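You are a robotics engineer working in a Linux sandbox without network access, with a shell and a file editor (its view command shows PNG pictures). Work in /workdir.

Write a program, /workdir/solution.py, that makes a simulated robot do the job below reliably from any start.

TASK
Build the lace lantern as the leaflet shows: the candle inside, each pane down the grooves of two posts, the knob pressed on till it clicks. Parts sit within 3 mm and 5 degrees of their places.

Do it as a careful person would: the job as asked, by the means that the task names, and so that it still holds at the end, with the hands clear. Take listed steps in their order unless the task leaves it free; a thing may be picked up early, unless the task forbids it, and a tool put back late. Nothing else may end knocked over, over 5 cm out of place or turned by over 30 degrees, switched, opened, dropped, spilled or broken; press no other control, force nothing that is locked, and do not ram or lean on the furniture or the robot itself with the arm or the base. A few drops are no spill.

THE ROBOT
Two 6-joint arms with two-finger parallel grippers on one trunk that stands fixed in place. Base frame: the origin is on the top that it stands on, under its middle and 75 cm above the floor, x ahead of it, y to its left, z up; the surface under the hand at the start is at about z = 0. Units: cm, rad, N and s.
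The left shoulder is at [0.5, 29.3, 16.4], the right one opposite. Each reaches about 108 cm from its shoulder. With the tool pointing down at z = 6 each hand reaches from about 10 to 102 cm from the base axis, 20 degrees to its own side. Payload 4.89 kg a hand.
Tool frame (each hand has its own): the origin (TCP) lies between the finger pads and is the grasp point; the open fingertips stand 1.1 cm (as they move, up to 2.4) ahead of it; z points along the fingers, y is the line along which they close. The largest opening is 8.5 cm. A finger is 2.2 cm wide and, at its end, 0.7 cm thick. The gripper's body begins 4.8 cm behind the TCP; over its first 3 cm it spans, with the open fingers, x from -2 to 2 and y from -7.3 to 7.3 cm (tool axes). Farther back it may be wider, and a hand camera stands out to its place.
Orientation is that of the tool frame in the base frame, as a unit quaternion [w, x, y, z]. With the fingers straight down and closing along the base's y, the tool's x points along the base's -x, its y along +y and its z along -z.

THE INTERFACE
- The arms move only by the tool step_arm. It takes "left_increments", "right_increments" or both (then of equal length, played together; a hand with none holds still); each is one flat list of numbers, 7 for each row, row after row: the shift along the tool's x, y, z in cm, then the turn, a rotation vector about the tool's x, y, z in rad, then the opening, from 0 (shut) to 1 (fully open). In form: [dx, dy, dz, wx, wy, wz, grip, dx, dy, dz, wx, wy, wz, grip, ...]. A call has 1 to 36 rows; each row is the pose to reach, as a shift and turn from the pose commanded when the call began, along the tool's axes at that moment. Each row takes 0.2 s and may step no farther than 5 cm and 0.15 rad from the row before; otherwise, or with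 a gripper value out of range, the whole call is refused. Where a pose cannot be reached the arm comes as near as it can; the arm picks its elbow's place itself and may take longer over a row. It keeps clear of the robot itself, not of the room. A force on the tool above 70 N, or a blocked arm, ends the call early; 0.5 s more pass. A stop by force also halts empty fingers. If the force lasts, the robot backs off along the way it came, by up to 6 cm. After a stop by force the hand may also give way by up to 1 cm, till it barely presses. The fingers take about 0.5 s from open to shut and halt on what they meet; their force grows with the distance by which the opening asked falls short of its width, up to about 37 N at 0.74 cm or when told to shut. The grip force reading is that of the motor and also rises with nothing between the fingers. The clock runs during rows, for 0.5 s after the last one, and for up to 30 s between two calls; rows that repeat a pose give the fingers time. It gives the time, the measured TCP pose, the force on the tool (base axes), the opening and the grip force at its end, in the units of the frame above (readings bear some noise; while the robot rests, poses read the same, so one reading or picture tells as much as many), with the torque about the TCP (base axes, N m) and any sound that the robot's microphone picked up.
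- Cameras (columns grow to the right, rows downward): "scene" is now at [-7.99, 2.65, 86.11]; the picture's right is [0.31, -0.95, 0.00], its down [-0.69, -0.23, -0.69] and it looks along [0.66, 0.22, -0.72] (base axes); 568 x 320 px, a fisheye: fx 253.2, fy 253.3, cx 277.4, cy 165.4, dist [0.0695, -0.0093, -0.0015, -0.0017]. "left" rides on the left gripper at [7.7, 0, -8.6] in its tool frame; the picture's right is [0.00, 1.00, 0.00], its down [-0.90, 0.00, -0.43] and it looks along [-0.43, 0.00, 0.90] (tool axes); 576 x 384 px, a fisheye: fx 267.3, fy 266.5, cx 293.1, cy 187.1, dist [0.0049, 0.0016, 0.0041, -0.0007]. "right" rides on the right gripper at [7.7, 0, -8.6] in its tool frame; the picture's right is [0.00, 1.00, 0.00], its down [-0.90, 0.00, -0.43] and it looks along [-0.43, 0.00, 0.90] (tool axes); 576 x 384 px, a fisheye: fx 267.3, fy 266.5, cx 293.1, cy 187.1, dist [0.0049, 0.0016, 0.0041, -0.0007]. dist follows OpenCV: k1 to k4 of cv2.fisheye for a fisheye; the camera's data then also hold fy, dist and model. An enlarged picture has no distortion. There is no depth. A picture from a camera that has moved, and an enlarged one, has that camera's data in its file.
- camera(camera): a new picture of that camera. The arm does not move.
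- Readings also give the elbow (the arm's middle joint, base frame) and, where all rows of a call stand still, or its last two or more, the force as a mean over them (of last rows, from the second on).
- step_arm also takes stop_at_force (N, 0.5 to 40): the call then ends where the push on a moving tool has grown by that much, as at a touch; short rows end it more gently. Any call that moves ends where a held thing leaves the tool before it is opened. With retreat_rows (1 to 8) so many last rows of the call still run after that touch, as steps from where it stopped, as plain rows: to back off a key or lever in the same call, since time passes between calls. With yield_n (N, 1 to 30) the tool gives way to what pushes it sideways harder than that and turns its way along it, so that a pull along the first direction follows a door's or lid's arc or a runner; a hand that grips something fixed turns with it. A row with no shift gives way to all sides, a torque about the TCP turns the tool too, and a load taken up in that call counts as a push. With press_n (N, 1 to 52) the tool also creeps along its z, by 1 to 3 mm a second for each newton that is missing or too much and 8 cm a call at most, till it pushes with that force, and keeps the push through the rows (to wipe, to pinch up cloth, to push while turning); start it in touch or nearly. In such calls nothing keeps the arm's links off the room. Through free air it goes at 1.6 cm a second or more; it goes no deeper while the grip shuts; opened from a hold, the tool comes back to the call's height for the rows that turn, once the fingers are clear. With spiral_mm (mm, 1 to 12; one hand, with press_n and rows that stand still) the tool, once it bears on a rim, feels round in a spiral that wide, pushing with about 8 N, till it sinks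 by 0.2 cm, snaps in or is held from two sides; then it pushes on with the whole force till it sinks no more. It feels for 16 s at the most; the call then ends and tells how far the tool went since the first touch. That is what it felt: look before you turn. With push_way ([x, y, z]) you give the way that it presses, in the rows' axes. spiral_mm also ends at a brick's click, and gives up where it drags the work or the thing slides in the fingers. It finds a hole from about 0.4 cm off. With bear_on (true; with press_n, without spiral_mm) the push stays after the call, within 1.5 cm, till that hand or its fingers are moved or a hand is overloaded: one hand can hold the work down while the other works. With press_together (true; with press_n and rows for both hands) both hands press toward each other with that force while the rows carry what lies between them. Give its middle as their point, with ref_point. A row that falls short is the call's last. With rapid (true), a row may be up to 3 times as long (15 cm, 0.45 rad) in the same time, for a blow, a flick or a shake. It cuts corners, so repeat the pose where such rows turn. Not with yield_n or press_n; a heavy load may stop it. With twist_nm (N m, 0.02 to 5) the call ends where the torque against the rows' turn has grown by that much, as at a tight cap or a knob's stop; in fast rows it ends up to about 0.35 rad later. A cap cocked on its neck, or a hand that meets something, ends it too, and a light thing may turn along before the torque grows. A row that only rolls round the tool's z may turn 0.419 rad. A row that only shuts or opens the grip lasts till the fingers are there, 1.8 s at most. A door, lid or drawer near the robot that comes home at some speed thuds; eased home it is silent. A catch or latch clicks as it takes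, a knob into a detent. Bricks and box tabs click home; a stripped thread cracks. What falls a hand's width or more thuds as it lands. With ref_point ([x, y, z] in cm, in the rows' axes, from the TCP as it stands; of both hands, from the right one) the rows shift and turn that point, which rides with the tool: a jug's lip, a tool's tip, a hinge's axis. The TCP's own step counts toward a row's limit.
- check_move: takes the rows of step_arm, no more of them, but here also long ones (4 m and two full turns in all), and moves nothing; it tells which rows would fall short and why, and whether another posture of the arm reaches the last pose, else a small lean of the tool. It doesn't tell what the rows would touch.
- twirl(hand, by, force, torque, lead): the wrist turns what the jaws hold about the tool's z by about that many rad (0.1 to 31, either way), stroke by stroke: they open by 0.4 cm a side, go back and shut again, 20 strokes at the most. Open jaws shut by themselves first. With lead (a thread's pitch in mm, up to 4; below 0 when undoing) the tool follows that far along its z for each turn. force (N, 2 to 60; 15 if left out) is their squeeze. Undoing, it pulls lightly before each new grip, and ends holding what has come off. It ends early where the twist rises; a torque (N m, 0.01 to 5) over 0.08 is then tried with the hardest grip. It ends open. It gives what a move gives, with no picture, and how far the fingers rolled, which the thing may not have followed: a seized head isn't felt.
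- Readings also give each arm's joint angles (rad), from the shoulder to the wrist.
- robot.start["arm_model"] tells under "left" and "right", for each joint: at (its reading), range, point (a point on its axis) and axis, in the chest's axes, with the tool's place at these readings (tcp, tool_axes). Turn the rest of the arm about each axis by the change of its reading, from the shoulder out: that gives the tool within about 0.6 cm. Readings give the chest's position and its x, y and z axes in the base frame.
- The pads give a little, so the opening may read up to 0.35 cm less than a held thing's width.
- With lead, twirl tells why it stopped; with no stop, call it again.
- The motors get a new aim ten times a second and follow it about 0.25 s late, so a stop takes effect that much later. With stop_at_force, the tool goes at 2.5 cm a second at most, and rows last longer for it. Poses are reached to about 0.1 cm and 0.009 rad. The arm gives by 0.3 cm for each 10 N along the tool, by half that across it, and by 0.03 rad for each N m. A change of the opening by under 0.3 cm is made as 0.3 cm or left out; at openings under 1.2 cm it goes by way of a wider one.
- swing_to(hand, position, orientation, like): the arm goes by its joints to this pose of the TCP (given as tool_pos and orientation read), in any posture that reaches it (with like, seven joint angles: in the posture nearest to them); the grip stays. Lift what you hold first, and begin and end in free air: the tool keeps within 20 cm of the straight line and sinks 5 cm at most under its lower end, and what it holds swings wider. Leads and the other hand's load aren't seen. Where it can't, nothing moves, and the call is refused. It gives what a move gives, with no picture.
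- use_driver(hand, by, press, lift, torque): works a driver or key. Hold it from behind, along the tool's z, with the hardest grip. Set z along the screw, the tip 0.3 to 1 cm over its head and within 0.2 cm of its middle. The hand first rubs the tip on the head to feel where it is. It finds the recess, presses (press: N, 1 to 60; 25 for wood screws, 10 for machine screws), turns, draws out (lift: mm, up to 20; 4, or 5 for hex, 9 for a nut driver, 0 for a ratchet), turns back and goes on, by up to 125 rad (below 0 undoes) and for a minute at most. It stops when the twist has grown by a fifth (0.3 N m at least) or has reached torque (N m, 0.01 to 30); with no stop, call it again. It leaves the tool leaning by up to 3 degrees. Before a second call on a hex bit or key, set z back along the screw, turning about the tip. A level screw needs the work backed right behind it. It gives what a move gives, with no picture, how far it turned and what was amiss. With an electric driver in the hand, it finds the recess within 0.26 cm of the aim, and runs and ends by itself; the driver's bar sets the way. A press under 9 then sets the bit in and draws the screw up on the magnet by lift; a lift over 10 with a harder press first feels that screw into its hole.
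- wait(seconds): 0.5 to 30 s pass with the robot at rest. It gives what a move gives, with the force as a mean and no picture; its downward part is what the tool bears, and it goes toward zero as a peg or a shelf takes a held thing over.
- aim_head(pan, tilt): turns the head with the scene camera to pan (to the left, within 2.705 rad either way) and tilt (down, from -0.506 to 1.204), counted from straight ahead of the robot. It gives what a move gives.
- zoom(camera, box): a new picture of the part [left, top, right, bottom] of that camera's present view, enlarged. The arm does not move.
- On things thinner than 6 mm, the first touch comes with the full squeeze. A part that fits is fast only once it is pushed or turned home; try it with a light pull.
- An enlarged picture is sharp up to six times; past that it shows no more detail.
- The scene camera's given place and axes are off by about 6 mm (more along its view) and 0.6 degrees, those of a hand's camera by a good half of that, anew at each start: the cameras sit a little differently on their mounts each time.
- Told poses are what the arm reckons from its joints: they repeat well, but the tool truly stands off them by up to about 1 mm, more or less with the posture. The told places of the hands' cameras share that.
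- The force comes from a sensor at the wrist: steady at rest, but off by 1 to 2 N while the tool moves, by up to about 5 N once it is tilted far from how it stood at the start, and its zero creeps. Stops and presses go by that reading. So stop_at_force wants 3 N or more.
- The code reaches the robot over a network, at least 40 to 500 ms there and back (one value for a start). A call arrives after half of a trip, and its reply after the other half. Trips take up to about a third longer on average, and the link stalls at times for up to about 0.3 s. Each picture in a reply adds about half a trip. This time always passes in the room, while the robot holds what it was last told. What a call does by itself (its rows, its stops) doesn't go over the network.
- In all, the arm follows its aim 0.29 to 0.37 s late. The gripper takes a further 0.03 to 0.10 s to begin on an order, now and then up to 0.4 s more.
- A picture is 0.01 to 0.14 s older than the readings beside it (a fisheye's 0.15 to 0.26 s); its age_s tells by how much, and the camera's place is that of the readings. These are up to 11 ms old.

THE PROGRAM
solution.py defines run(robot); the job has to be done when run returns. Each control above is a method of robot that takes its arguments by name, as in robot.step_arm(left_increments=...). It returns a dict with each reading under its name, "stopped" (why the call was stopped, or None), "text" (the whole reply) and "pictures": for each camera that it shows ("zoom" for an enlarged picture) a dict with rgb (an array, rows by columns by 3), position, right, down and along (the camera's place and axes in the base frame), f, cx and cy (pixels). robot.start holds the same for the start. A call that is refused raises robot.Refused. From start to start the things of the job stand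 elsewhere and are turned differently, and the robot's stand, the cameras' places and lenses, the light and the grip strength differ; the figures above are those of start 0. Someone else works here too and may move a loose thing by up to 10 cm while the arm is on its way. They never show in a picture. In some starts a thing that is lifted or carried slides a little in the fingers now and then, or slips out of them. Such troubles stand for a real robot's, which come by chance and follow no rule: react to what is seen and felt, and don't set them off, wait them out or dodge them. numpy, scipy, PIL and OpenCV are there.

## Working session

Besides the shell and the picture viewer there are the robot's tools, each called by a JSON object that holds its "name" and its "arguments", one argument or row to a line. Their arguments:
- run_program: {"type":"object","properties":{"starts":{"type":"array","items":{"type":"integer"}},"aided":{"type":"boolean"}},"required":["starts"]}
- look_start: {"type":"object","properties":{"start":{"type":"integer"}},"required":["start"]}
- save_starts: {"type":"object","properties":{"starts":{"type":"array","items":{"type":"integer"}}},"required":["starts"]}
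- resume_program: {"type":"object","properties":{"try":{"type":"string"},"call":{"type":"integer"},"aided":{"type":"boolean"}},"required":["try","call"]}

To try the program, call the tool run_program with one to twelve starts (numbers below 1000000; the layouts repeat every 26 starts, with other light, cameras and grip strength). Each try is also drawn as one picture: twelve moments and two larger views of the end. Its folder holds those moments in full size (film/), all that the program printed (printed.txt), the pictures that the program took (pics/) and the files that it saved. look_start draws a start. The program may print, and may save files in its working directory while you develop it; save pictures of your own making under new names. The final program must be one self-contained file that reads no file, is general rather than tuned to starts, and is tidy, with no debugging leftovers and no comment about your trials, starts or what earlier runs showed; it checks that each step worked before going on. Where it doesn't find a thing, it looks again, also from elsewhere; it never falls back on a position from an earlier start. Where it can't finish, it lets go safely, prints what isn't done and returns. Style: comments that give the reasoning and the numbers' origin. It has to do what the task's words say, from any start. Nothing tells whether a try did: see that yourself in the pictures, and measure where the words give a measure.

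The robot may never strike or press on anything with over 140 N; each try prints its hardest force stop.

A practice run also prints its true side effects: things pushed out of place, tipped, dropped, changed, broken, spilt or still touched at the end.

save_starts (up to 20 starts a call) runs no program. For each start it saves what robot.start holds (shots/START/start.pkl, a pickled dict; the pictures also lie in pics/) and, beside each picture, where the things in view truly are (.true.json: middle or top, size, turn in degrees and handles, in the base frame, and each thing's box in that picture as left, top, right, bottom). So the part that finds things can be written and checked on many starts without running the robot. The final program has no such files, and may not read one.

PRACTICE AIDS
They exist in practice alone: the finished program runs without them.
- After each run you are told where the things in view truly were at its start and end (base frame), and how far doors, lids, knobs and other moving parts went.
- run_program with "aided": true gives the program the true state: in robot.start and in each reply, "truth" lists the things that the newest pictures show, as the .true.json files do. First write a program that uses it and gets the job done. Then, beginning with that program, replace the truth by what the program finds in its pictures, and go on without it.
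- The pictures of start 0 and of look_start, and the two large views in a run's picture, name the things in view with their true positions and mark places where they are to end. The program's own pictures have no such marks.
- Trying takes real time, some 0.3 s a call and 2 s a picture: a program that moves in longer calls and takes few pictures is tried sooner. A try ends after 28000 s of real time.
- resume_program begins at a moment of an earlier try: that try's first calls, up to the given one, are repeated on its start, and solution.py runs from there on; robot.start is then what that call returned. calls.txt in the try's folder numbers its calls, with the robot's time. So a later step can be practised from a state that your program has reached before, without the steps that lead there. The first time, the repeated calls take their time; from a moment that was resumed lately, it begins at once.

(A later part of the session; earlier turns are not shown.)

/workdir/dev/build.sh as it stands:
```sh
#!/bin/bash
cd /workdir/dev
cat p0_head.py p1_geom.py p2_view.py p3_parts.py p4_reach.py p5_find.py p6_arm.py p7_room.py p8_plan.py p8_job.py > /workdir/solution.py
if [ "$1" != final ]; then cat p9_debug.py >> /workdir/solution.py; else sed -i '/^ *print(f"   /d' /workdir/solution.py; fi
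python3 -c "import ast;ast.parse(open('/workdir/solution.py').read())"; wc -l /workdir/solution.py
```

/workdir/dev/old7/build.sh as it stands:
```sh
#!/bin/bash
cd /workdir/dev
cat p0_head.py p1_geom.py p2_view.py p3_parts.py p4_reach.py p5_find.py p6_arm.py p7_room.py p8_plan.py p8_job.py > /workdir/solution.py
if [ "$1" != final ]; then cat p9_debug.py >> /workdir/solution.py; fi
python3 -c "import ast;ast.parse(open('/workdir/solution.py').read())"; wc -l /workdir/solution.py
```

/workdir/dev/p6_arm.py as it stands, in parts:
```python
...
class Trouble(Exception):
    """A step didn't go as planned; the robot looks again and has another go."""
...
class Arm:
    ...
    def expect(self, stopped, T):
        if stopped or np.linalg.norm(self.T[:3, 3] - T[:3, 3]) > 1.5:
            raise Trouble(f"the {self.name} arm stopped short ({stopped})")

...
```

```bash
cd /workdir; sed -n 900,1335p solution.py
```

```text
def best_of(results):
    """Of results that begin with how well they fit, the best."""
    return max(results, key=lambda result: result[0])


def assign(pieces, poses):
    for piece, T in zip(pieces, poses):
        piece.T = T


def points_of(pieces):
    return np.vstack([piece.points() for piece in pieces])


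def ladder(reach, step):
    """Even steps about 0, out to about `reach` either way."""
    count = int(np.ceil(reach / step - 0.3))
    return np.arange(-count, count + 1) * step


def comb(pieces, view, frame, reach, step, around):
    """Motions from a grid along and about the axes of `frame`: those that lay the pieces on the most edges."""
    points = points_of(pieces)
    blur = max(0.55 * step * view.pixels_per_cm(points.mean(0)), 0.5)
    soft = cv2.GaussianBlur(view.smooth, (0, 0), blur)
    gx, gy = (cv2.Sobel(soft, cv2.CV_32F, *order) * (np.hypot(blur, 0.8) / 8) for order in ((1, 0), (0, 1)))
    # Edge direction as a doubled angle; a step of 15 grey levels gets half of the full vote.
    field = np.dstack([np.sum(gx * gx - gy * gy, 2), np.sum(2 * gx * gy, 2)])
    field /= np.sum(gx * gx + gy * gy, 2, keepdims=True) + 100

    local = carry(inverse(frame), points)
    levers = [np.linalg.norm(np.delete(local, axis, 1), axis=1).max() for axis in range(3)]
    shifts = np.array(list(itertools.product(*(ladder(r, step) for r in reach[:3]))))
    grid, scores = [], []
    for turn in itertools.product(*(ladder(r, 1.4 * step / lever) for r, lever in zip(reach[3:], levers))):
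        motion = frame @ pose(turn=turn) @ inverse(frame)
        screens = [solid.moved(motion) for solid in screens_of(pieces)]
        world, along = [], []
        for piece in pieces:
            own = [solid for other, solid in zip([p for p in pieces for _ in p.kind.shape.solids], screens)
                   if other is not piece]
            shown, _, ways, _ = outline(view, piece.kind.shape, motion @ piece.T, around + own)
            world.append(carry(motion @ piece.T, shown))
            along.append(ways)
        thin = 1 + sum(map(len, world)) // 200
        world, along = np.vstack(world)[::thin], np.vstack(along)[::thin]
        wanted = np.c_[along[:, 1] ** 2 - along[:, 0] ** 2, -2 * along[:, 0] * along[:, 1]]
        votes = sample(field, view.project(world + (shifts @ frame[:3, :3].T)[:, None]))
        scores.append(np.sum(votes * wanted, axis=(1, 2)) / (len(world) + 10))
        grid.append(np.c_[shifts, np.tile(turn, (len(shifts), 1))])
    grid, scores = np.vstack(grid), np.concatenate(scores)
    # A coarse grid can rank wrongly, as where a row of panes also fits one slot farther on.
    peaks, least = [], 0.7 * scores.max()
    while not peaks or len(peaks) < 3 and step > 0.2 and scores.max() > max(least, 0):
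        peaks.append(grid[scores.argmax()])
        scores[np.linalg.norm((grid - peaks[-1]) * (1, 1, 1, *levers), axis=1) < 3 * step] = -np.inf
    return peaks


def matches_of(pieces, view, reach, around):
    return [Match(view, piece.kind.shape, piece.T, reach, around + screens_of(p for p in pieces if p is not piece))
            for piece in pieces]


def locate(pieces, view, frame, reach, others=(), slack=None):
    """Moves the pieces, as one body, to where the picture shows them; returns how well they fit there.

    They may be off by `reach` (three shifts and three turns in the axes of `frame`). The fine fit
    also frees what `slack` gives a width."""
    around, reach = screens_of(others), np.asarray(reach, float)
    slack = reach if slack is None else np.maximum(reach, slack)
    first = [piece.T for piece in pieces]

    def place(x):
        for piece, T in zip(pieces, first):
            piece.T = frame @ pose(x[:3], x[3:]) @ inverse(frame) @ T
        return [piece.T for piece in pieces]

    scale = view.pixels_per_cm(np.mean([piece.points().mean(0) for piece in pieces], 0))
    step = np.clip(reach[:2].max() / 7, max(0.1, 1.2 / scale), 1.0)
    coarse, fine = max(0.7 * step * scale, 1.0), np.hypot(0.7, 0.02 * scale)
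    results = []
    for x in comb(pieces, view, frame, reach, step, around):
        for spread in np.geomspace(coarse, fine, 2 + int(np.log2(coarse / fine + 0.5))):
            place(x)
            x = settle(matches_of(pieces, view, 2 * spread + 1.5, around), place, x, slack, spread, 4)
        results.append((agreement(pieces, view, around), x))
    fit, x = best_of(results)
    place(x)
    return fit


def agreement(pieces, view, around):
    """From 0 to 1: the share of the pieces' edges that the picture shows, less if little is in view."""
    spread = np.hypot(1.5, 0.05 * view.pixels_per_cm(pieces[0].points().mean(0)))
    matches = matches_of(pieces, view, 2 * spread, around)
    weights = np.concatenate([m.misfit(piece.T, spread)[1] for m, piece in zip(matches, pieces)])
    return weights.sum() / (len(weights) + 3) * enough(len(weights), [m.share for m in matches])


def enough(count, shares):
    """1 where so many edge points, or such shares of them, are enough to judge by; less where they aren't."""
    return min(1, max(2.5 * np.mean(shares), count / 120))


def exposure(pieces, view, around):
    """From 0 to 1: whether enough of the pieces is in view. The picture itself isn't looked at."""
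    outlines = [outline(view, piece.kind.shape, piece.T, around + screens_of(p for p in pieces if p is not piece))
                for piece in pieces]
    return enough(sum(len(points) for points, *_ in outlines), [share for *_, share in outlines])


def follow_up(pieces, view, frame, reaches, others, play):
    """Like locate, for pieces that most likely lie within `play` of where they were. Few edges in view
    can fit in more than one way, so a pose from each wider one of `reaches` has to fit clearly better."""
    first = [piece.T for piece in pieces]
    best, poses = -1, first
    for reach in [np.zeros(6), *reaches]:
        assign(pieces, first)
        fit = locate(pieces, view, frame, reach, others, play)
        if fit > best + 0.06:
            best, poses = fit, [piece.T for piece in pieces]
    assign(pieces, poses)
    return best


def locate_standing(group, view, reach, others, lift=0.0):
    """Like locate, for a thing on the table, with the parts that stand in it, within `reach` cm.
    It may seem to stand `lift` cm higher or lower."""
    holder, *parts = group

    def attempt(poses, reach):
        assign(group, poses)
        turn = min(reach / 10, 0.3) if holder.kind.period else 0
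        fit = locate(group, view, holder.T, (reach, reach, min(lift, reach), 0, 0, turn), others, (0, 0, 0.1, 0, 0, 0))
        if holder.kind.holds[0] and fit > 0.15:
            fit = locate_singly(holder, parts, view, others)
        return fit, [piece.T for piece in group]

    # Stored parts are sought both as they were last seen and in their proper places.
    seen, proper = [piece.T for piece in group], [holder.T] + [holder.T @ part.place for part in parts]
    fit, poses = best_of(attempt(poses, reach) for poses in [seen, proper][np.allclose(seen, proper):])
    # A row of panes also fits fairly well one slot farther on, and the leaflet one picture farther on.
    repeat = {RACK: (0, 4.5, 0), LEAFLET: (10.9, 0, 0)}.get(holder.kind)
    if repeat and fit > 0.3:
        shifts = [way * poses[0][:3, :3] @ repeat for way in (-1, 1)]
        fit, poses = best_of([(fit, poses), *(attempt([shifted(T, by) for T in poses], 0.5) for by in shifts)])
    assign(group, poses)
    return fit


def locate_singly(holder, parts, view, others):
    """Fits a store and each part in it by itself. The parts lean by up to 3 degrees, each its own way,
    and a pane may stand anywhere along its open-ended slot; both mislead a fit of the whole."""
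    slides = 4 if holder.kind is RACK else 0
    follow_up([holder], view, holder.T, [(0.4, 0.7, 0, 0, 0, 0.02), (max(slides, 0.7), 0.7, 0, 0, 0, 0.1)],
              [*others, *parts], (0.2, 0.2, 0, 0, 0, 0.01))
    for part in parts:
        proper = holder.T @ part.place
        part.T = proper @ pose((np.clip((inverse(proper) @ part.T)[0, 3], -slides, slides), 0, 0))
        locate_stored(part, view, [*others, holder, *(other for other in parts if other is not part)])
    return agreement([holder, *parts], view, screens_of(others))


def locate_stored(part, view, others):
    """Measures a post in the board or a pane in the rack, above all its top."""
    play = (0.1, 0.1, 0.1, 0.01, 0.004, 0.03)
    if part.kind is POST:
        return locate([part], view, shifted(part.T, 10 * UP), (0.4, 0.4, 0, 0, 0, 0), others, play)
    locate([part], view, part.T, (0.3, 0.2, 0, 0.07, 0, 0), others, play)
    if abs(carry(inverse(part.T), view.eye)[1]) > 2:
        return follow_up([part], view, part.T, [(4, 0, 0, 0, 0, 0)], others, play)
    locate_edge_on(part, view, part.T, [ladder(4, 0.05), [0], [0]], (0.02, 0, 0), 0.6)
    return locate([part], view, part.T, (0.1, 0.2, 0, 0.03, 0, 0), others, play)


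def locate_held(part, view, pinch, others):
    """Measures a part in the hand. It can slide between the pads, mostly straight down, and swing about
    their closing line, the y of `pinch`; but as a rule it stays flat against them."""
    frame = pinch.copy()
    frame[:3, 0] = unit(np.cross(pinch[:3, 1], UP))
    frame[:3, 2] = np.cross(frame[:3, 0], frame[:3, 1])
    reaches = [(0, 0, 3.5, 0, 0, 0), (0.4, 0, 0.9, 0, 0.12, 0)]
    if part.kind is PANE:
        locate_edge_on(part, view, frame, [ladder(0.6, 0.1), np.arange(-3.6, 1, 0.06), ladder(0.4, 0.008)],
                       (0.25, 0.04, 1.6), 0)
        reaches = []
    elif part.kind is ROOF:
        reaches.append((0, 0, 0.9, 0, 0, 0.35))         # it can also spin on its round collar
    elif part.kind is FRAME:
        reaches[0] = (0, 0, 1.0, 0.2, 0, 0)             # only 1.2 cm thick and held off its middle, it can droop
    return follow_up([part], view, frame, reaches, others, (0.08, 0.05, 0.08, 0.006, 0.006, 0.02))


def locate_edge_on(pane, view, frame, ranges, costs, astray):
    """Moves a pane within its plane to where a camera in that plane shows it: as a red stripe, whose
    two ends are corners.

    `ranges` list the shifts along x and z of `frame` and the swings about its y to try. Two corners leave
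    one of these free, so each has its cost per cm or rad. The pane's foot may be `astray` cm to either side."""
    warm, cold, _ = view.tints()
    redness = np.clip((warm + cold) / 0.4, 0, 1)        # a pane has about 0.55, wood and white paper 0
    eye = carry(inverse(pane.T), view.eye)
    side = np.sign(eye[0])
    ends = np.array([(4.75 * side, 0, 0.35) if abs(eye[0]) > 5.2 else (4.55 * side, 0, 11.8), (-4.45 * side, 0, 11.93)])
    steps = np.array([-0.55, -0.35, -0.18, -0.06, 0.06, 0.18, 0.35, 0.55])
    probes = carry(inverse(frame) @ pane.T, ends[:, None] + np.sign(ends[:, None, :1]) * steps[:, None] * (1, 0, 0))
    grid = np.array(list(itertools.product(*ranges)))
    x, z, swing = grid.T[..., None, None]
    cos, sin = np.cos(swing), np.sin(swing)
    moved = np.stack([x + cos * probes[..., 0] + sin * probes[..., 2], probes[..., 1] + 0 * x,
                      z - sin * probes[..., 0] + cos * probes[..., 2]], -1)
    world, aside = carry(frame, moved), (1 - ends[:, None, 2:] / 12) * pane.T[:3, 1]
    reds = np.max([sample(redness, view.project(world + y * aside)) for y in ladder(astray, 0.15)], 0)
    # Glare can leave the stripe little redder than its background, so any step in colour counts as well.
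    colours = np.moveaxis(sample(view.smooth, view.project(world[:, :, 2:6])), 2, 3)
    step = np.linalg.norm(colours @ (1, 1, -1, -1), axis=2) / 2
    drops = reds @ (-np.sign(steps) / 4) + 0.3 * step / (step + 40)
    shown = view.shows(world[:, :, 3].reshape(-1, 3)).reshape(drops.shape)
    scores = np.where(shown, drops, 0.25).sum(1) - np.abs(grid) @ costs
    x, z, swing = grid[scores.argmax()]
    pane.T = frame @ pose((x, 0, z), (0, swing, 0)) @ inverse(frame) @ pane.T


def coloured(pieces, view, others):
    """The share of the pieces' skin in view that has their colour, less that share of the halo round them."""
    kind = pieces[0].kind
    mask, screens = view.colour(kind.colour).astype(np.float32), screens_of(others)
    skin = np.vstack([carry(piece.T, piece.kind.skin) for piece in pieces if piece.kind.colour == kind.colour])
    shares = []
    for points in (skin, carry(pieces[0].T, kind.halo)):
        points = points[view.shows(points, screens)]
        shares.append(sample(mask, view.project(points)).sum() / (len(points) + 1))
    return shares[0] - shares[1]


def stock(kind):
    """A new group: a piece, followed by the parts that stand in it if it is a holder."""
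    pieces = [Piece(kind, np.eye(4))]
    for place in kind.holds[1]:
        pieces.append(Piece(kind.holds[0], place))
        pieces[-1].seat(pieces[0], place)
    return pieces


# A map of the table's plane, as wide as the arms reach.
CELL = 0.5
TABLE = np.stack(np.meshgrid(np.arange(-24, 100, CELL), np.arange(-90, 104, CELL), [0.0], indexing="ij"), -1)[:, :, 0]


def uncovered(view, pieces, on_table=None):
    """The pixels whose line of sight gets down past the robot and the known pieces, to a point `on_table`."""
    pixels = np.stack(np.meshgrid(*(np.arange(1, size, 3.0) for size in view.size)), -1)
    points = view.on_plane(pixels.reshape(-1, 2), 0)
    free = view.shows(points, screens_of(pieces), 0.4) & (on_table is None or on_table(points))
    free = cv2.resize(free.reshape(pixels.shape[:2]).astype(np.float32), tuple(map(int, view.size)),
                      interpolation=cv2.INTER_NEAREST)
    return np.pad(free[1:-1, 1:-1], 1)


def hunches(pieces, view, free, area):
    """Poses on the table, best first, at which the first of a group of pieces would explain the colours:
    its own colour on its skin (up to 1 point) and bare wood round it (up to 0.6)."""
    kind, origin = pieces[0].kind, inverse(pieces[0].T)
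    skin = np.vstack([carry(origin @ piece.T, piece.kind.skin) for piece in pieces if piece.kind.colour == kind.colour])
    terms = []
    for points, colour, weight in ((skin, kind.colour, 1.0), (kind.halo, "wood", 0.6)):
        mask = view.colour(colour).astype(np.float32)
        # Posts and panes are only a few pixels wide, and their fringes take on a mixed colour.
        votes = (2 * (cv2.dilate(mask, np.ones((3, 3))) if kind.holds[0] and colour != "wood" else mask) - 1) * free
        heights = points[:, 2].round(1)
        share = np.float32(weight / len(points))
        layers = {z: sample(votes, view.project(TABLE + z * UP)) * share for z in set(heights)}
        terms += [(point / CELL, layers[z]) for point, z in zip(points, heights)]
    radius = np.hypot(skin[:, 0], skin[:, 1]).max()
    period = kind.period if len(pieces) == 1 + len(kind.holds[1]) else 2 * np.pi
    best, best_yaw = np.full(area.shape, -1, np.float32), np.zeros(area.shape)
    yaws = np.arange(0, period, min(0.12, 1.6 / radius)) if period else [0.0]
    # The leaflet is set up to be read, so it faces the robot's side to within 60 degrees.
    for yaw in yaws[np.sin(yaws) < -0.5] if kind is LEAFLET else yaws:
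        turn = level(0, 0, 0, yaw)[:2, :3]
        score = sum(np.roll(layer, -np.rint(turn @ point).astype(int), (0, 1)) for point, layer in terms)
        best_yaw[score > best] = yaw
        best = np.maximum(best, score)
    best = cv2.GaussianBlur(best, (0, 0), 0.8) * area
    found = []
    while best.max() > 0.6 and len(found) < 3:
        cell = np.unravel_index(best.argmax(), best.shape)
        found.append(level(*TABLE[cell], best_yaw[cell]))
        best[np.linalg.norm(TABLE - TABLE[cell], axis=2) < max(4, radius)] = 0
    return found


def unexplained(view, kind, pieces, on_table):
    """A vote for each pixel that a part of this kind shows there, from -1 to 1. It is faint where a
    known piece has the same colour or may hide the part, and nil where the table isn't behind it."""
    alike = [piece for piece in pieces
             if piece.kind is LEAFLET or piece.kind.colour == kind.colour and not piece.kind.holds[0]]
    mask = view.colour(kind.colour).astype(np.float32)
    votes = mask * (0.1 + 0.9 * uncovered(view, alike)) - (1 - mask) * (0.4 + 0.6 * uncovered(view, pieces))
    return cv2.GaussianBlur(votes * uncovered(view, [], on_table), (0, 0), 1.0)


def surface(kind, chance):
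    """Points spread evenly over a part, counted from its middle, and the outward normals there."""
    def depths(points):
        return [solid.offsets - points @ solid.normals.T for solid in kind.shape.solids]

    points = chance.uniform(kind.points.min(0), kind.points.max(0), (30000, 3))
    found = []
    for solid, depth in zip(kind.shape.solids, depths(points)):
        shell = (depth.min(1) > 0) & (depth.min(1) < 0.1)
        found.append(np.c_[points[shell], solid.normals[depth[shell].argmin(1)]])
    found = chance.permutation(np.vstack(found))
    outer = np.max([depth.min(1) for depth in depths(found[:, :3] + 0.2 * found[:, 3:])], 0) < 0
    return found[outer, :3][:120] - kind.height / 2 * UP, found[outer, 3:][:120]


def relief(pieces):
    """For each cell of the table, the height at which something that falls there comes to rest."""
    heights = np.zeros(TABLE.shape[:2], np.float32)
    for T, half in (b for piece in pieces if piece.kind is not LEAFLET for b in piece.blocks()):
        corners = carry(T, half * list(itertools.product((-1, 1), repeat=3)))
        hull = cv2.convexHull(np.rint((corners - TABLE[0, 0])[:, 1::-1] / CELL).astype(np.int32))
        heights = np.maximum(heights, cv2.fillConvexPoly(np.zeros_like(heights), hull, float(corners[:, 2].max())))
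    return heights


def tumbled_hunches(kind, looks, heights, spot, allowed, chance):
    """Poses, best first, in which a part that fell near `spot` would explain the votes in all `looks`.

    Random poses are drawn along the lines of sight to the part's colour: upright, on the side or upside
    down. The best of each sort are improved by ever smaller random changes. `allowed` tests positions."""
    points, normals = surface(kind, chance)

    def score(positions, turns):
        axes = turns.as_matrix()
        world = positions[:, None] + points @ axes.transpose(0, 2, 1)
        total = 0
        for view, votes in looks:
            # Weighted so, the sum runs over the part's silhouette, which on average is a quarter of its surface.
            facing = np.maximum(np.einsum("nij,ni->nj", axes, unit(view.eye - positions)) @ normals.T, 0)
            total += 4 * np.mean(facing * sample(votes, view.project(world)), 1) / len(looks)
        # It has to rest on something, and can't be inside anything.
        over = world[..., 2] - sample(heights, (world - TABLE[0, 0])[..., 1::-1] / CELL)
        afloat = np.clip(np.abs(over).min(1) - (1.0 if kind is ROOF else 0.2), 0, 3)
        inside = np.mean(np.clip(-over, 0, 1), 1) + 0.3 * np.maximum(-world[..., 2].min(1), 0)
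        return total - 0.15 * afloat - inside - 0.004 * np.linalg.norm(positions[:, :2] - spot, axis=1)

    seeds = [np.zeros((0, 3))]
    for view, votes in looks:
        pixels = np.argwhere(votes > 0.5)[:, ::-1]
        if len(pixels):
            lifts = chance.uniform(0, kind.height / 2 + 1, 2000) + np.maximum(chance.uniform(-20, 20, 2000), 0)
            aside = chance.normal(0, 4 if kind is FRAME else 0.3, (2000, 3)) * (1, 1, 0)    # a frame's middle is empty
            seeds.append(view.on_plane(chance.choice(pixels, 2000), lifts) + aside)
    seeds, found = np.vstack(seeds), []
    seeds = seeds[allowed(seeds)]
    # The frame is the same both ways up, and the roof comes to rest on an eave and its pin.
    for tip in {FRAME: (0, QUARTER), ROOF: (0, 2.37)}.get(kind, (0, QUARTER, np.pi)) if len(seeds) else ():
        spins = chance.integers(4, size=len(seeds)) * QUARTER, chance.uniform(0, 2 * np.pi, len(seeds))
        turns = Rotation.from_euler("zyz", np.c_[spins[0], np.full(len(seeds), tip), spins[1]])
        best = np.argsort(-score(seeds, turns))[:10]
        positions, turns = seeds[best], turns[best]
        for size in np.geomspace(1, 0.06, 20):
            steps = chance.normal(0, size, (len(best), 30, 6)) * (0.8, 0.8, 0.5, 0.12, 0.12, 0.25)
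            steps[:, 0] = 0
            moved = (positions[:, None] + steps[..., :3]).reshape(-1, 3)
            turned = Rotation.from_rotvec(steps[..., 3:].reshape(-1, 3)) * turns[np.repeat(np.arange(len(best)), 30)]
            scores = score(moved, turned).reshape(len(best), 30)
            winners = scores.argmax(1) + 30 * np.arange(len(best))
            positions, turns = moved[winners], turned[winners]
        found += [(value, pose(position, turn) @ pose(-kind.height / 2 * UP))
                  for value, position, turn in zip(scores.max(1), positions, turns.as_rotvec())]
    return [T for value, T in sorted(found, key=lambda entry: -entry[0]) if value > 0.15]


def locate_tumbled(piece, views, others, reach):
    """Fits all six freedoms of a part, from up to `reach` cm off, to several views. Returns the worst view's fit.

    Views from different postures disagree by some 2 mm, so all but the last may see it a little aside."""
    first, frame, around = piece.T, pose(piece.middle()), screens_of(others)
    slack = np.repeat([reach, reach / 2] + [0.15] * (len(views) - 1) + [0], 3)

    def place(x):
        piece.T = frame @ pose(x[:3], x[3:6]) @ inverse(frame) @ first
        return [shifted(piece.T, aside) for aside in x[6:].reshape(-1, 3)]

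    scale, x = np.mean([view.pixels_per_cm(frame[:3, 3]) for view in views]), np.zeros(len(slack))
    for spread in np.geomspace(max(0.6 * reach * scale, 1.5), np.hypot(0.7, 0.02 * scale), 5):
        matches = [Match(view, piece.kind.shape, T, 2 * spread + 1.5, around) for view, T in zip(views, place(x))]
        x = settle(matches, place, x, slack, spread, 3)
    return min(agreement([Piece(piece.kind, T)], view, around) for view, T in zip(views, place(x)))


def likeliest(guesses, views, others, chance):
    """Of guesses at a tumbled part, the one that can be fitted best: its fit and its pose.

    A fit may settle on neighbouring edges, so the best one is shaken and fitted again a few times.
    Upside down, the cup has no edge that it doesn't have upright, so upright poses get a head start."""
    def rated(guess, reach):
        return locate_tumbled(guess, views, others, reach) + 0.06 * (tilt_of(guess.T) < 0.6), guess.T

    fit, T = best_of(rated(guess, 0.4) for guess in guesses)
    for shake in chance.normal(0, 1, (12, 6)) * np.repeat([0.3, 0.05], 3):
        fit, T = best_of([(fit, T), rated(Piece(guesses[0].kind, T @ pose(shake[:3], shake[3:])), 0.2)])
    return fit, T


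def table_colour(view):
    """The table top's log ratios of red and of blue to green: it is the commonest brown before the robot.
    Such wood has about a third more red than green and a quarter less blue; a camera's cast shifts that a little."""
    points = TABLE[::4, ::4].reshape(-1, 3)
    points = points[np.linalg.norm(points - (30, 0, 0), axis=1) < 70]
    log = np.log(sample(view.smooth, view.project(points[view.shows(points)])) + 4)
    ratios = log[:, [0, 2]] - log[:, [1]]
    brown = np.all(np.abs(ratios - (0.32, -0.29)) < 0.14, axis=1)
    return np.median(ratios[brown], axis=0) if brown.sum() > 20 else np.array([0.3, -0.27])


def table_corner(wood):
    """The pose of the table's far right corner, where the walls meet: x points ahead along the right
    wall. It is the corner that takes in the most cells seen as wood (above 0) and the fewest seen as
    something else; those count less, as things on the table aren't wood either."""
    points, votes = TABLE[::2, ::2].reshape(-1, 3), np.clip(wood[::2, ::2].ravel(), -0.15, 1)
    best = -np.inf, None
    for yaw in np.radians(np.arange(-40, 41)):
        local = points @ level(0, 0, 0, yaw)[:3, :3]
        total = np.histogram2d(local[:, 0], -local[:, 1], np.arange(-160, 161), weights=votes)[0].cumsum(0).cumsum(1)
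        ahead, right = np.unravel_index(total.argmax(), total.shape)
        if total.max() > best[0]:
            best = total.max(), level(0, 0, 0, yaw) @ pose((ahead - 159, 159 - right, 0))
    return best[1]
```

```bash
cd /workdir; sed -n 1510,1560p solution.py; echo ...; sed -n 1885,2140p solution.py
```

```text
        self.table = self.wide.table = table_colour(self.wide)

    def dress(self, picture):
        """The View of a picture just taken, with the robot as it stands for its screens."""
        if self.arm:
            # The told places of tool and camera each err by 1 mm with the posture, but the two are fixed together.
            picture = {**picture, "position": (self.arm.T @ self.in_tool)[:3, 3]}
        view = View(picture, self.mount)
        view.table = self.table
        view.screens = [arm.screens() for arm in self.arms if arm is not self.arm]
        view.screens += self.arm.own_screens() if self.arm else []
        view.screens += [Balls(np.linspace((0, 0, 0), (-8, 0, 66), 16), np.full(16, 4.6)),
                         Solid.box((-10, -2.8, 6), (7.4, 2.8, 11.5))]
        return view

    def picture(self):
        self.wide = self.dress(self.robot.camera(camera=self.name)["pictures"][self.name])
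        return self.wide

    def lens(self, T):
        """The wide view's geometry with the tool at T."""
        self.wide.told = T @ self.in_tool
        self.wide.remount(self.mount)
        return self.wide

    def zoom(self, points, margin):
        """An enlarged picture of these points, with `margin` cm around them."""
        wide = self.lens(self.arm.T) if self.arm else self.wide
        pixels = wide.project(points)
        edge = margin * wide.pixels_per_cm(points.mean(0)) + 6
        middle = np.clip((pixels.min(0) + pixels.max(0)) / 2, 48, wide.size - 48)
        # Under 96 px, a box is enlarged beyond the six times that add detail.
        half = np.clip((pixels.max(0) - pixels.min(0)) / 2 + edge, 48, 230)
        box = np.r_[np.maximum(middle - half, 0), np.minimum(middle + half, wide.size)]
        return self.robot.zoom(camera=self.name, box=[int(v) for v in box])["pictures"]["zoom"]

    def enlarge(self, points, margin):
        return self.dress(self.zoom(points, margin))

    def calibrate(self):
        """Finds how a hand's camera truly sits, from pictures of the wide open fingers.

        It is told only within some 4 mm, and sockets take a post from 1.5 mm off."""
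        T, pads = self.arm.T, Piece(PADS, self.arm.T)
        both = View(self.zoom(pads.points(), 0.3))
        locate([pads], both, T, (0.9, 0.9, 0.9, 0, 0, 0), (), (0, 0, 0, 0.01, 0.01, 0.01))
        self.mount = inverse(both.told) @ T @ inverse(pads.T) @ both.told
        points = PADS.shape.points
        views = [View(self.zoom(carry(T, points[side * points[:, 1] > 0]), 0.4)) for side in (-1, 1)]

        def place(x):
...
        """Sets a group back onto the table top, which a fit in one picture lets it leave a little."""
        T = pieces[0].T
        move_together(pieces, level(*T[:2, 3], 0, yaw_of(T)) @ inverse(T))


# --------------------------------------------------------------------------
# Planning: which arm takes which part, how, and to which seat
# --------------------------------------------------------------------------

class Grasp:
    """The tool's pose T in a part's frame. The pinch lies `reach` ahead of the TCP, and the fingertips
    `bite` beyond it. Drawn back by `back`, the fingertips are 1.5 cm clear of the part."""

    def __init__(self, kind, width, pinch, lean, bite, cost):
        self.reach, self.lean, self.cost = fingertip(width) - bite, lean, cost
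        self.T = pinch @ fingers_down(lean) @ raised(-self.reach)
        x, _, z = carry(inverse(self.T), kind.points).T
        self.back = fingertip(width) - z[np.abs(x) < 3].min() + 1.5
        self.fits = z[np.abs(x) < 2.2].min() > -3.5         # the palm keeps clear of the part


def bite_within(depth, lean):
    """How far leaning fingertips may go past the pinch without getting more than `depth` below it.
    A leaning pad dips one corner, which is 1.1 cm out and rounded by 0.4 cm."""
    return min(depth, 0.4 + (depth - 0.4 - 0.7 * abs(np.sin(lean))) / np.cos(lean))


STEEPEST = 1.05     # leaning farther than 60 degrees, the wrist comes down to the table


class Step:
    """One picture of the leaflet: how its parts are taken and where they go.

    pinches: points between the pads, in the part's frame; floor: how far down the part the fingertips go;
    width: the part's width there; gap: the open fingers' room on each side; rise: the lift that frees it
    from its store; hover: the height over its seat at which it is lined up; entered: the height under which
    it can only be in its guide; seats: its poses in the base's frame, with all turns that count as the same."""

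    def __init__(self, kind, pinches, floor, width, gap, rise, hover, entered, seats):
        self.kind, self.pinches, self.width, self.rise, self.seats = kind, pinches, width, rise, seats
        self.hover, self.entered, self.depth = hover, entered, pinches[0][2, 3] - floor
        self.opening = min(width + 2 * gap, FULL_OPENING)
        # The more the pads lean, the less surely they hold; leaning below 0, the camera also gets a grazing view.
        self.upright = [Grasp(kind, width, pinch, lean, bite_within(self.depth, lean), max(16 * lean, -24 * lean))
                        for pinch in pinches for lean in (0, -0.25, 0.25, -0.5, 0.5, -0.8, 0.8)]

    def grasps(self, T):
        """The grasps for a part at T. If it has fallen over, the fingers close about level and stay 1.5 mm
        over what it lies on; turning the hand about their closing line then brings it upright."""
        if tilt_of(T) < 0.6:
            return self.upright
        grasps, bottom = [], carry(T, self.kind.shape.points)[:, 2].min()
        pinches = self.pinches if self.kind.period else turns(24, self.pinches[0])
        for pinch, lean in itertools.product(pinches, np.arange(-2.6, 2.7, 0.2)):
            tool = T @ pinch @ fingers_down(lean)
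            slant, skew = np.pi - tilt_of(tool), abs(tool[2, 1])
            depth = tool[2, 3] - bottom - 0.15 - skew * (self.opening / 2 + 0.45)       # for the lower finger
            bite = min(bite_within(depth, np.arctan2(tool[2, 0], -tool[2, 2])), self.depth)
            if skew < 0.3 and slant < STEEPEST and bite > 0.35:
                grasps.append(Grasp(self.kind, self.width, pinch, lean, bite, 16 * (max(abs(lean), slant) + skew)))
        return [grasp for grasp in grasps if grasp.fits]


STEPS = [
    # The cup sinks 0.55 cm into the base, so the fingertips stay above that.
    Step(CUP, turns(12, raised(1.4)), floor=0.66, width=4.8, gap=1.2, rise=3, hover=1.5, entered=0.36,
         seats=turns(12, raised(1.65))),
    # The cup's rim comes 0.95 cm up the candle.
    Step(CANDLE, turns(12, raised(3.1)), floor=1.4, width=3.8, gap=1.2, rise=3, hover=2.3, entered=0.6,
         seats=turns(12, raised(2.4))),
    # A post's foot goes 1.5 cm into its socket, and its grooves face the neighbouring posts.
    Step(POST, turns(4, raised(11.6)), floor=9.7, width=1.8, gap=0.9, rise=4, hover=2.5, entered=0.8,
         seats=turns(4, pose((-PITCH, -PITCH, 0.7)))),
    # A pane is lined up over the posts' tips, 13.15 cm above the base, and goes down their grooves from there.
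    Step(PANE, turns(2, raised(10.0)), floor=8.1, width=0.3, gap=0.85, rise=5, hover=13.7, entered=4.0,
         seats=[T @ flip for T in turns(4, pose((0, -PITCH, BASE_TOP))) for flip in turns(2)]),
    # The frame is taken across one bar; the fingertips stay just over its underside, which comes to lie on the panes.
    Step(FRAME, [T @ flip for T in turns(4, pose((0, PITCH, 0.8))) for flip in turns(2)], floor=0.13, width=2.6,
         gap=1.1, rise=3, hover=2.2, entered=0.5, seats=turns(4, raised(POST_TOP))),
    # The roof is taken by its collar, and its plug sinks 0.9 cm into the frame.
    Step(ROOF, turns(8, raised(5.3)), floor=4.25, width=2.6, gap=1.2, rise=3, hover=2.0, entered=0.45,
         seats=turns(4, raised(14.5))),
    # Clicked home, the knob stands on that collar.
    Step(KNOB, turns(12, raised(2.0)), floor=0.5, width=2.75, gap=1.2, rise=3, hover=2.0, entered=0.55,
         seats=turns(12, raised(20.5))),
]
STEP_OF = {step.kind: step for step in STEPS}
FAR = 7.0       # the first look at a part is from this much farther back, to take in its surroundings
ABOVE = 3.0     # and the first look at its seat from this much above the hover, in case it has slid down


class Seat:
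    """Where a part is to be put: at `place` in the frame of `holder`, or with none, on the bare table."""

    def __init__(self, holder, place, hover):
        self.holder, self.place, self.hover = holder, place, hover

    def pose(self):
        return self.holder.T @ self.place if self.holder else self.place

    def suited(self, kind, grasp):
        """On the table, a part that the hand can't turn fully upright is set on its edge, to settle from there."""
        if self.holder or -0.9 < grasp.lean < STEEPEST:
            return self
        excess = grasp.lean - np.clip(grasp.lean, -0.65, STEEPEST)       # below 0, the camera hangs under the hand
        T = self.place @ pose(turn=-excess * grasp.T[:3, 1])
        return Seat(None, shifted(T, -carry(T, kind.shape.points)[:, 2].min() * UP), self.hover)


class Plan:
    """`path` holds the joint rows that the arm will pass, for the other arm to keep off."""

    def __init__(self, arm, piece, grasp, seat, path):
        self.arm, self.piece, self.grasp, self.seat, self.path = arm, piece, grasp, seat, path
        self.step = STEP_OF[piece.kind]

    def likeness(self, arm, piece, grasp, seat):
        """What it costs to try again with this much in common, if this plan has failed."""
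        return (arm is self.arm) * (3 + 2 * (piece is self.piece) + 3 * np.allclose(grasp.T, self.grasp.T) +
                                    3 * np.allclose(seat.place, self.seat.place))


class Planner:
    """Its costs only rank the choices; one point is worth about 3 rad of extra turning."""

    def __init__(self, room):
        self.room = room
        self.builders, self.last_arm = room.arms, None
        self.failed = []            # the plans that have failed since the last success

    def loose(self, step):
        """The parts of a step that are yet to be built in."""
        return [piece for piece in self.room.all(step.kind) if not piece.built_in()]

    def free_seats(self, step, holder):
        """The empty seats for a step's parts in the lantern or in their store."""
        if holder.kind is BASE:
            places, hover = step.seats, step.hover
        else:
            places = [place @ T for place in holder.kind.holds[1] for T in turns(4 if step.kind is POST else 2)]
            hover = step.rise - 1.5
        taken = [piece.place[:3, 3] for piece in self.room.group(holder)[1:] if piece.kind is step.kind]
        return [Seat(holder, place, hover) for place in places
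                if not any(np.allclose(place[:3, 3], spot) for spot in taken)]

    def pickups(self, arm, piece, blocks):
        """The grasps by which an arm can take a piece, or already holds it, with their costs and joint rows."""
        step = STEP_OF[piece.kind]
        if arm.load:
            arm.grasp.T = inverse(arm.hold)
            return [(arm.grasp, 0, arm.q[None])] if arm.load is piece else []
        clearance, found = Clearance(arm.linkage, blocks, [step.width, step.opening], 0.08), []
        for grasp in step.grasps(piece.T):
            T = piece.T @ grasp.T
            cost, rows = clearance.rating([T @ raised(-grasp.back - FAR), T @ raised(-grasp.back), T,
                                           shifted(T, step.rise * UP)])
            if rows is not None:
                found.append((grasp, cost + grasp.cost, rows))
        return found

    def plan(self, arms, pieces, seats, extra=()):
        """The easiest way for one of the arms to take one of the pieces to one of the seats, or None.

        While it picks up, it also keeps off the boxes `extra`."""
        options = []
        for arm, piece in itertools.product(arms, pieces):
            step, rated = STEP_OF[piece.kind], {}
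            blocks = self.room.obstacles(arm, [piece], partner=False)
            clearance = Clearance(arm.linkage, blocks, [step.width, step.opening], 0.08)
            for (grasp, cost, pick), seat in itertools.product(self.pickups(arm, piece, blocks + list(extra)), seats):
                seat = seat.suited(piece.kind, grasp)
                T = seat.pose() @ grasp.T
                key = tuple(np.rint(100 * T).ravel())
                if key not in rated:
                    rated[key] = clearance.rating([shifted(T, z * UP) for z in (seat.hover + ABOVE, seat.hover / 2, 0)])
                put_cost, put = rated[key]
                if put is not None:
                    # Turning the wrist and changing arms take time.
                    effort = abs(put[0, 5] - pick[0, 5]) + np.abs(pick[0] - arm.q) @ (1, 1, 1, 0, 0, 1)
                    total = cost + put_cost + 0.3 * effort + 3 * (arm is not self.last_arm)
                    total += sum(plan.likeness(arm, piece, grasp, seat) for plan in self.failed)
                    options.append((total, arm, piece, grasp, seat, blocks, pick, put))
        options.sort(key=lambda option: option[0])
        for _, arm, piece, grasp, seat, blocks, pick, put in options[:40]:
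            load, width = carry(inverse(grasp.T), piece.kind.points), STEP_OF[piece.kind].width
            legs = Clearance(arm.linkage, blocks, [width], TRAVEL_MARGIN, load).route(pick[-1], put[0], 40)
            if legs:
                return Plan(arm, piece, grasp, seat, np.vstack([pick, *legs, put]))
        return None

    def to_lantern(self, step, arms, extra=()):
        seats = self.free_seats(step, self.room.all(BASE)[0])
        return self.plan([arm for arm in arms if arm in self.builders], self.loose(step), seats, extra)

    def rehearse(self):
        """Plans the whole build. Returns the plans, and the pieces for which there is none."""
        before = [(piece, piece.T, piece.holder, piece.place) for piece in self.room.pieces]
        plans, awkward, last_arm, base = [], [], self.last_arm, self.room.all(BASE)[0]
        for step in STEPS:
            for _ in self.loose(step):
                plan = self.to_lantern(step, self.builders)
                if plan:
                    plans.append(plan)
                    plan.piece.seat(base, plan.seat.place)
                    self.last_arm = plan.arm
                else:
                    awkward.append(self.loose(step)[0])
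                    awkward[-1].seat(base, self.free_seats(step, base)[0].place)
        for piece, *state in before:
            piece.T, piece.holder, piece.place = state
        self.last_arm = last_arm
        return plans, awkward

    def finished_lantern(self):
        """Boxes round the room that the lantern will take up."""
        T = self.room.all(BASE)[0].T
        return [block((-6.5, -6.5, 0), (6.5, 6.5, 16.5), T), block((-3, -3, 0), (3, 3, 24), T)]

    def bare_spots(self, piece):
        """Places on the table with room for a piece: the roomiest first, and those on its way to the lantern."""
        room, radius = self.room, np.linalg.norm(piece.kind.points[:, :2], axis=1).max()
        bare = cv2.blur((room.wood > 0).astype(np.float32), (int(2 * (radius + 1) / CELL),) * 2) > 0.93
        spots = TABLE[::5, ::5][(bare & room.area())[::5, ::5]]
        fixtures = [b for other in room.others([piece]) for b in other.blocks()] + MAST[:2]
        gaps = Boxes(fixtures + room.arms[0].linkage.feet).distances(spots + 2 * UP).min(1) - radius
        halfway = (piece.T + room.all(BASE)[0].T)[:3, 3] / 2
        costs = 3 * np.maximum(6 - gaps, 0) + 0.2 * np.linalg.norm(spots - halfway, axis=1)
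        return [spots[index] for index in np.argsort(costs) if gaps[index] > 1.5]

    def handy_spots(self, piece):
        """The bare spots from which a building arm can take a piece on; last those where its hand has to lean much."""
        arms, home, awkward = self.room.arms, piece.T, []
        loads = [arm.load for arm in arms]
        for spot in self.bare_spots(piece):
            piece.T, arms[0].load, arms[1].load = level(*spot, yaw_of(home)), None, None
            rest = self.to_lantern(STEP_OF[piece.kind], self.builders, self.finished_lantern())
            piece.T, arms[0].load, arms[1].load = home, *loads
            if rest and abs(rest.grasp.lean) < 0.3:
                yield spot
            elif rest:
                awkward.append(spot)
        yield from awkward

    def relay(self, piece, arms, onward=True):
        """A plan that puts a piece down where, if `onward`, a building arm can take it up again."""
        room, step = self.room, STEP_OF[piece.kind]
        stores = [other for other in room.pieces if other.kind.holds[0] is piece.kind]
        if stores:
            return None if piece.holder in stores else self.plan(arms, [piece], self.free_seats(step, stores[0]))
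        if not any(self.pickups(arm, piece, room.obstacles(arm, [piece], partner=False)) for arm in arms):
            return None
        return self.to_table(piece, arms, self.handy_spots(piece) if onward else self.bare_spots(piece))

    def to_table(self, piece, arms, spots):
        """A plan that puts a piece down on the first of the spots that an arm can bring it to, or None."""
        for spot in itertools.islice(spots, 80):
```

```bash
cd /workdir/dev; python3 - <<'EOF'
p='p6_arm.py'; s=open(p).read()
old='''raise Trouble(f"the {self.name} arm stopped short ({stopped})")'''
new='''raise Trouble(f"the {self.name} arm stopped short" + (f" ({stopped})" if stopped else ""))'''
assert s.count(old)==1
open(p,'w').write(s.replace(old,new))
EOF
./build.sh final; diff ../runs/041_start178/solution.py ../solution.py; awk 'length>120' ../solution.py
```

```text
2530 /workdir/solution.py
1464c1464
<             raise Trouble(f"the {self.name} arm stopped short ({stopped})")
---
>             raise Trouble(f"the {self.name} arm stopped short" + (f" ({stopped})" if stopped else ""))
```

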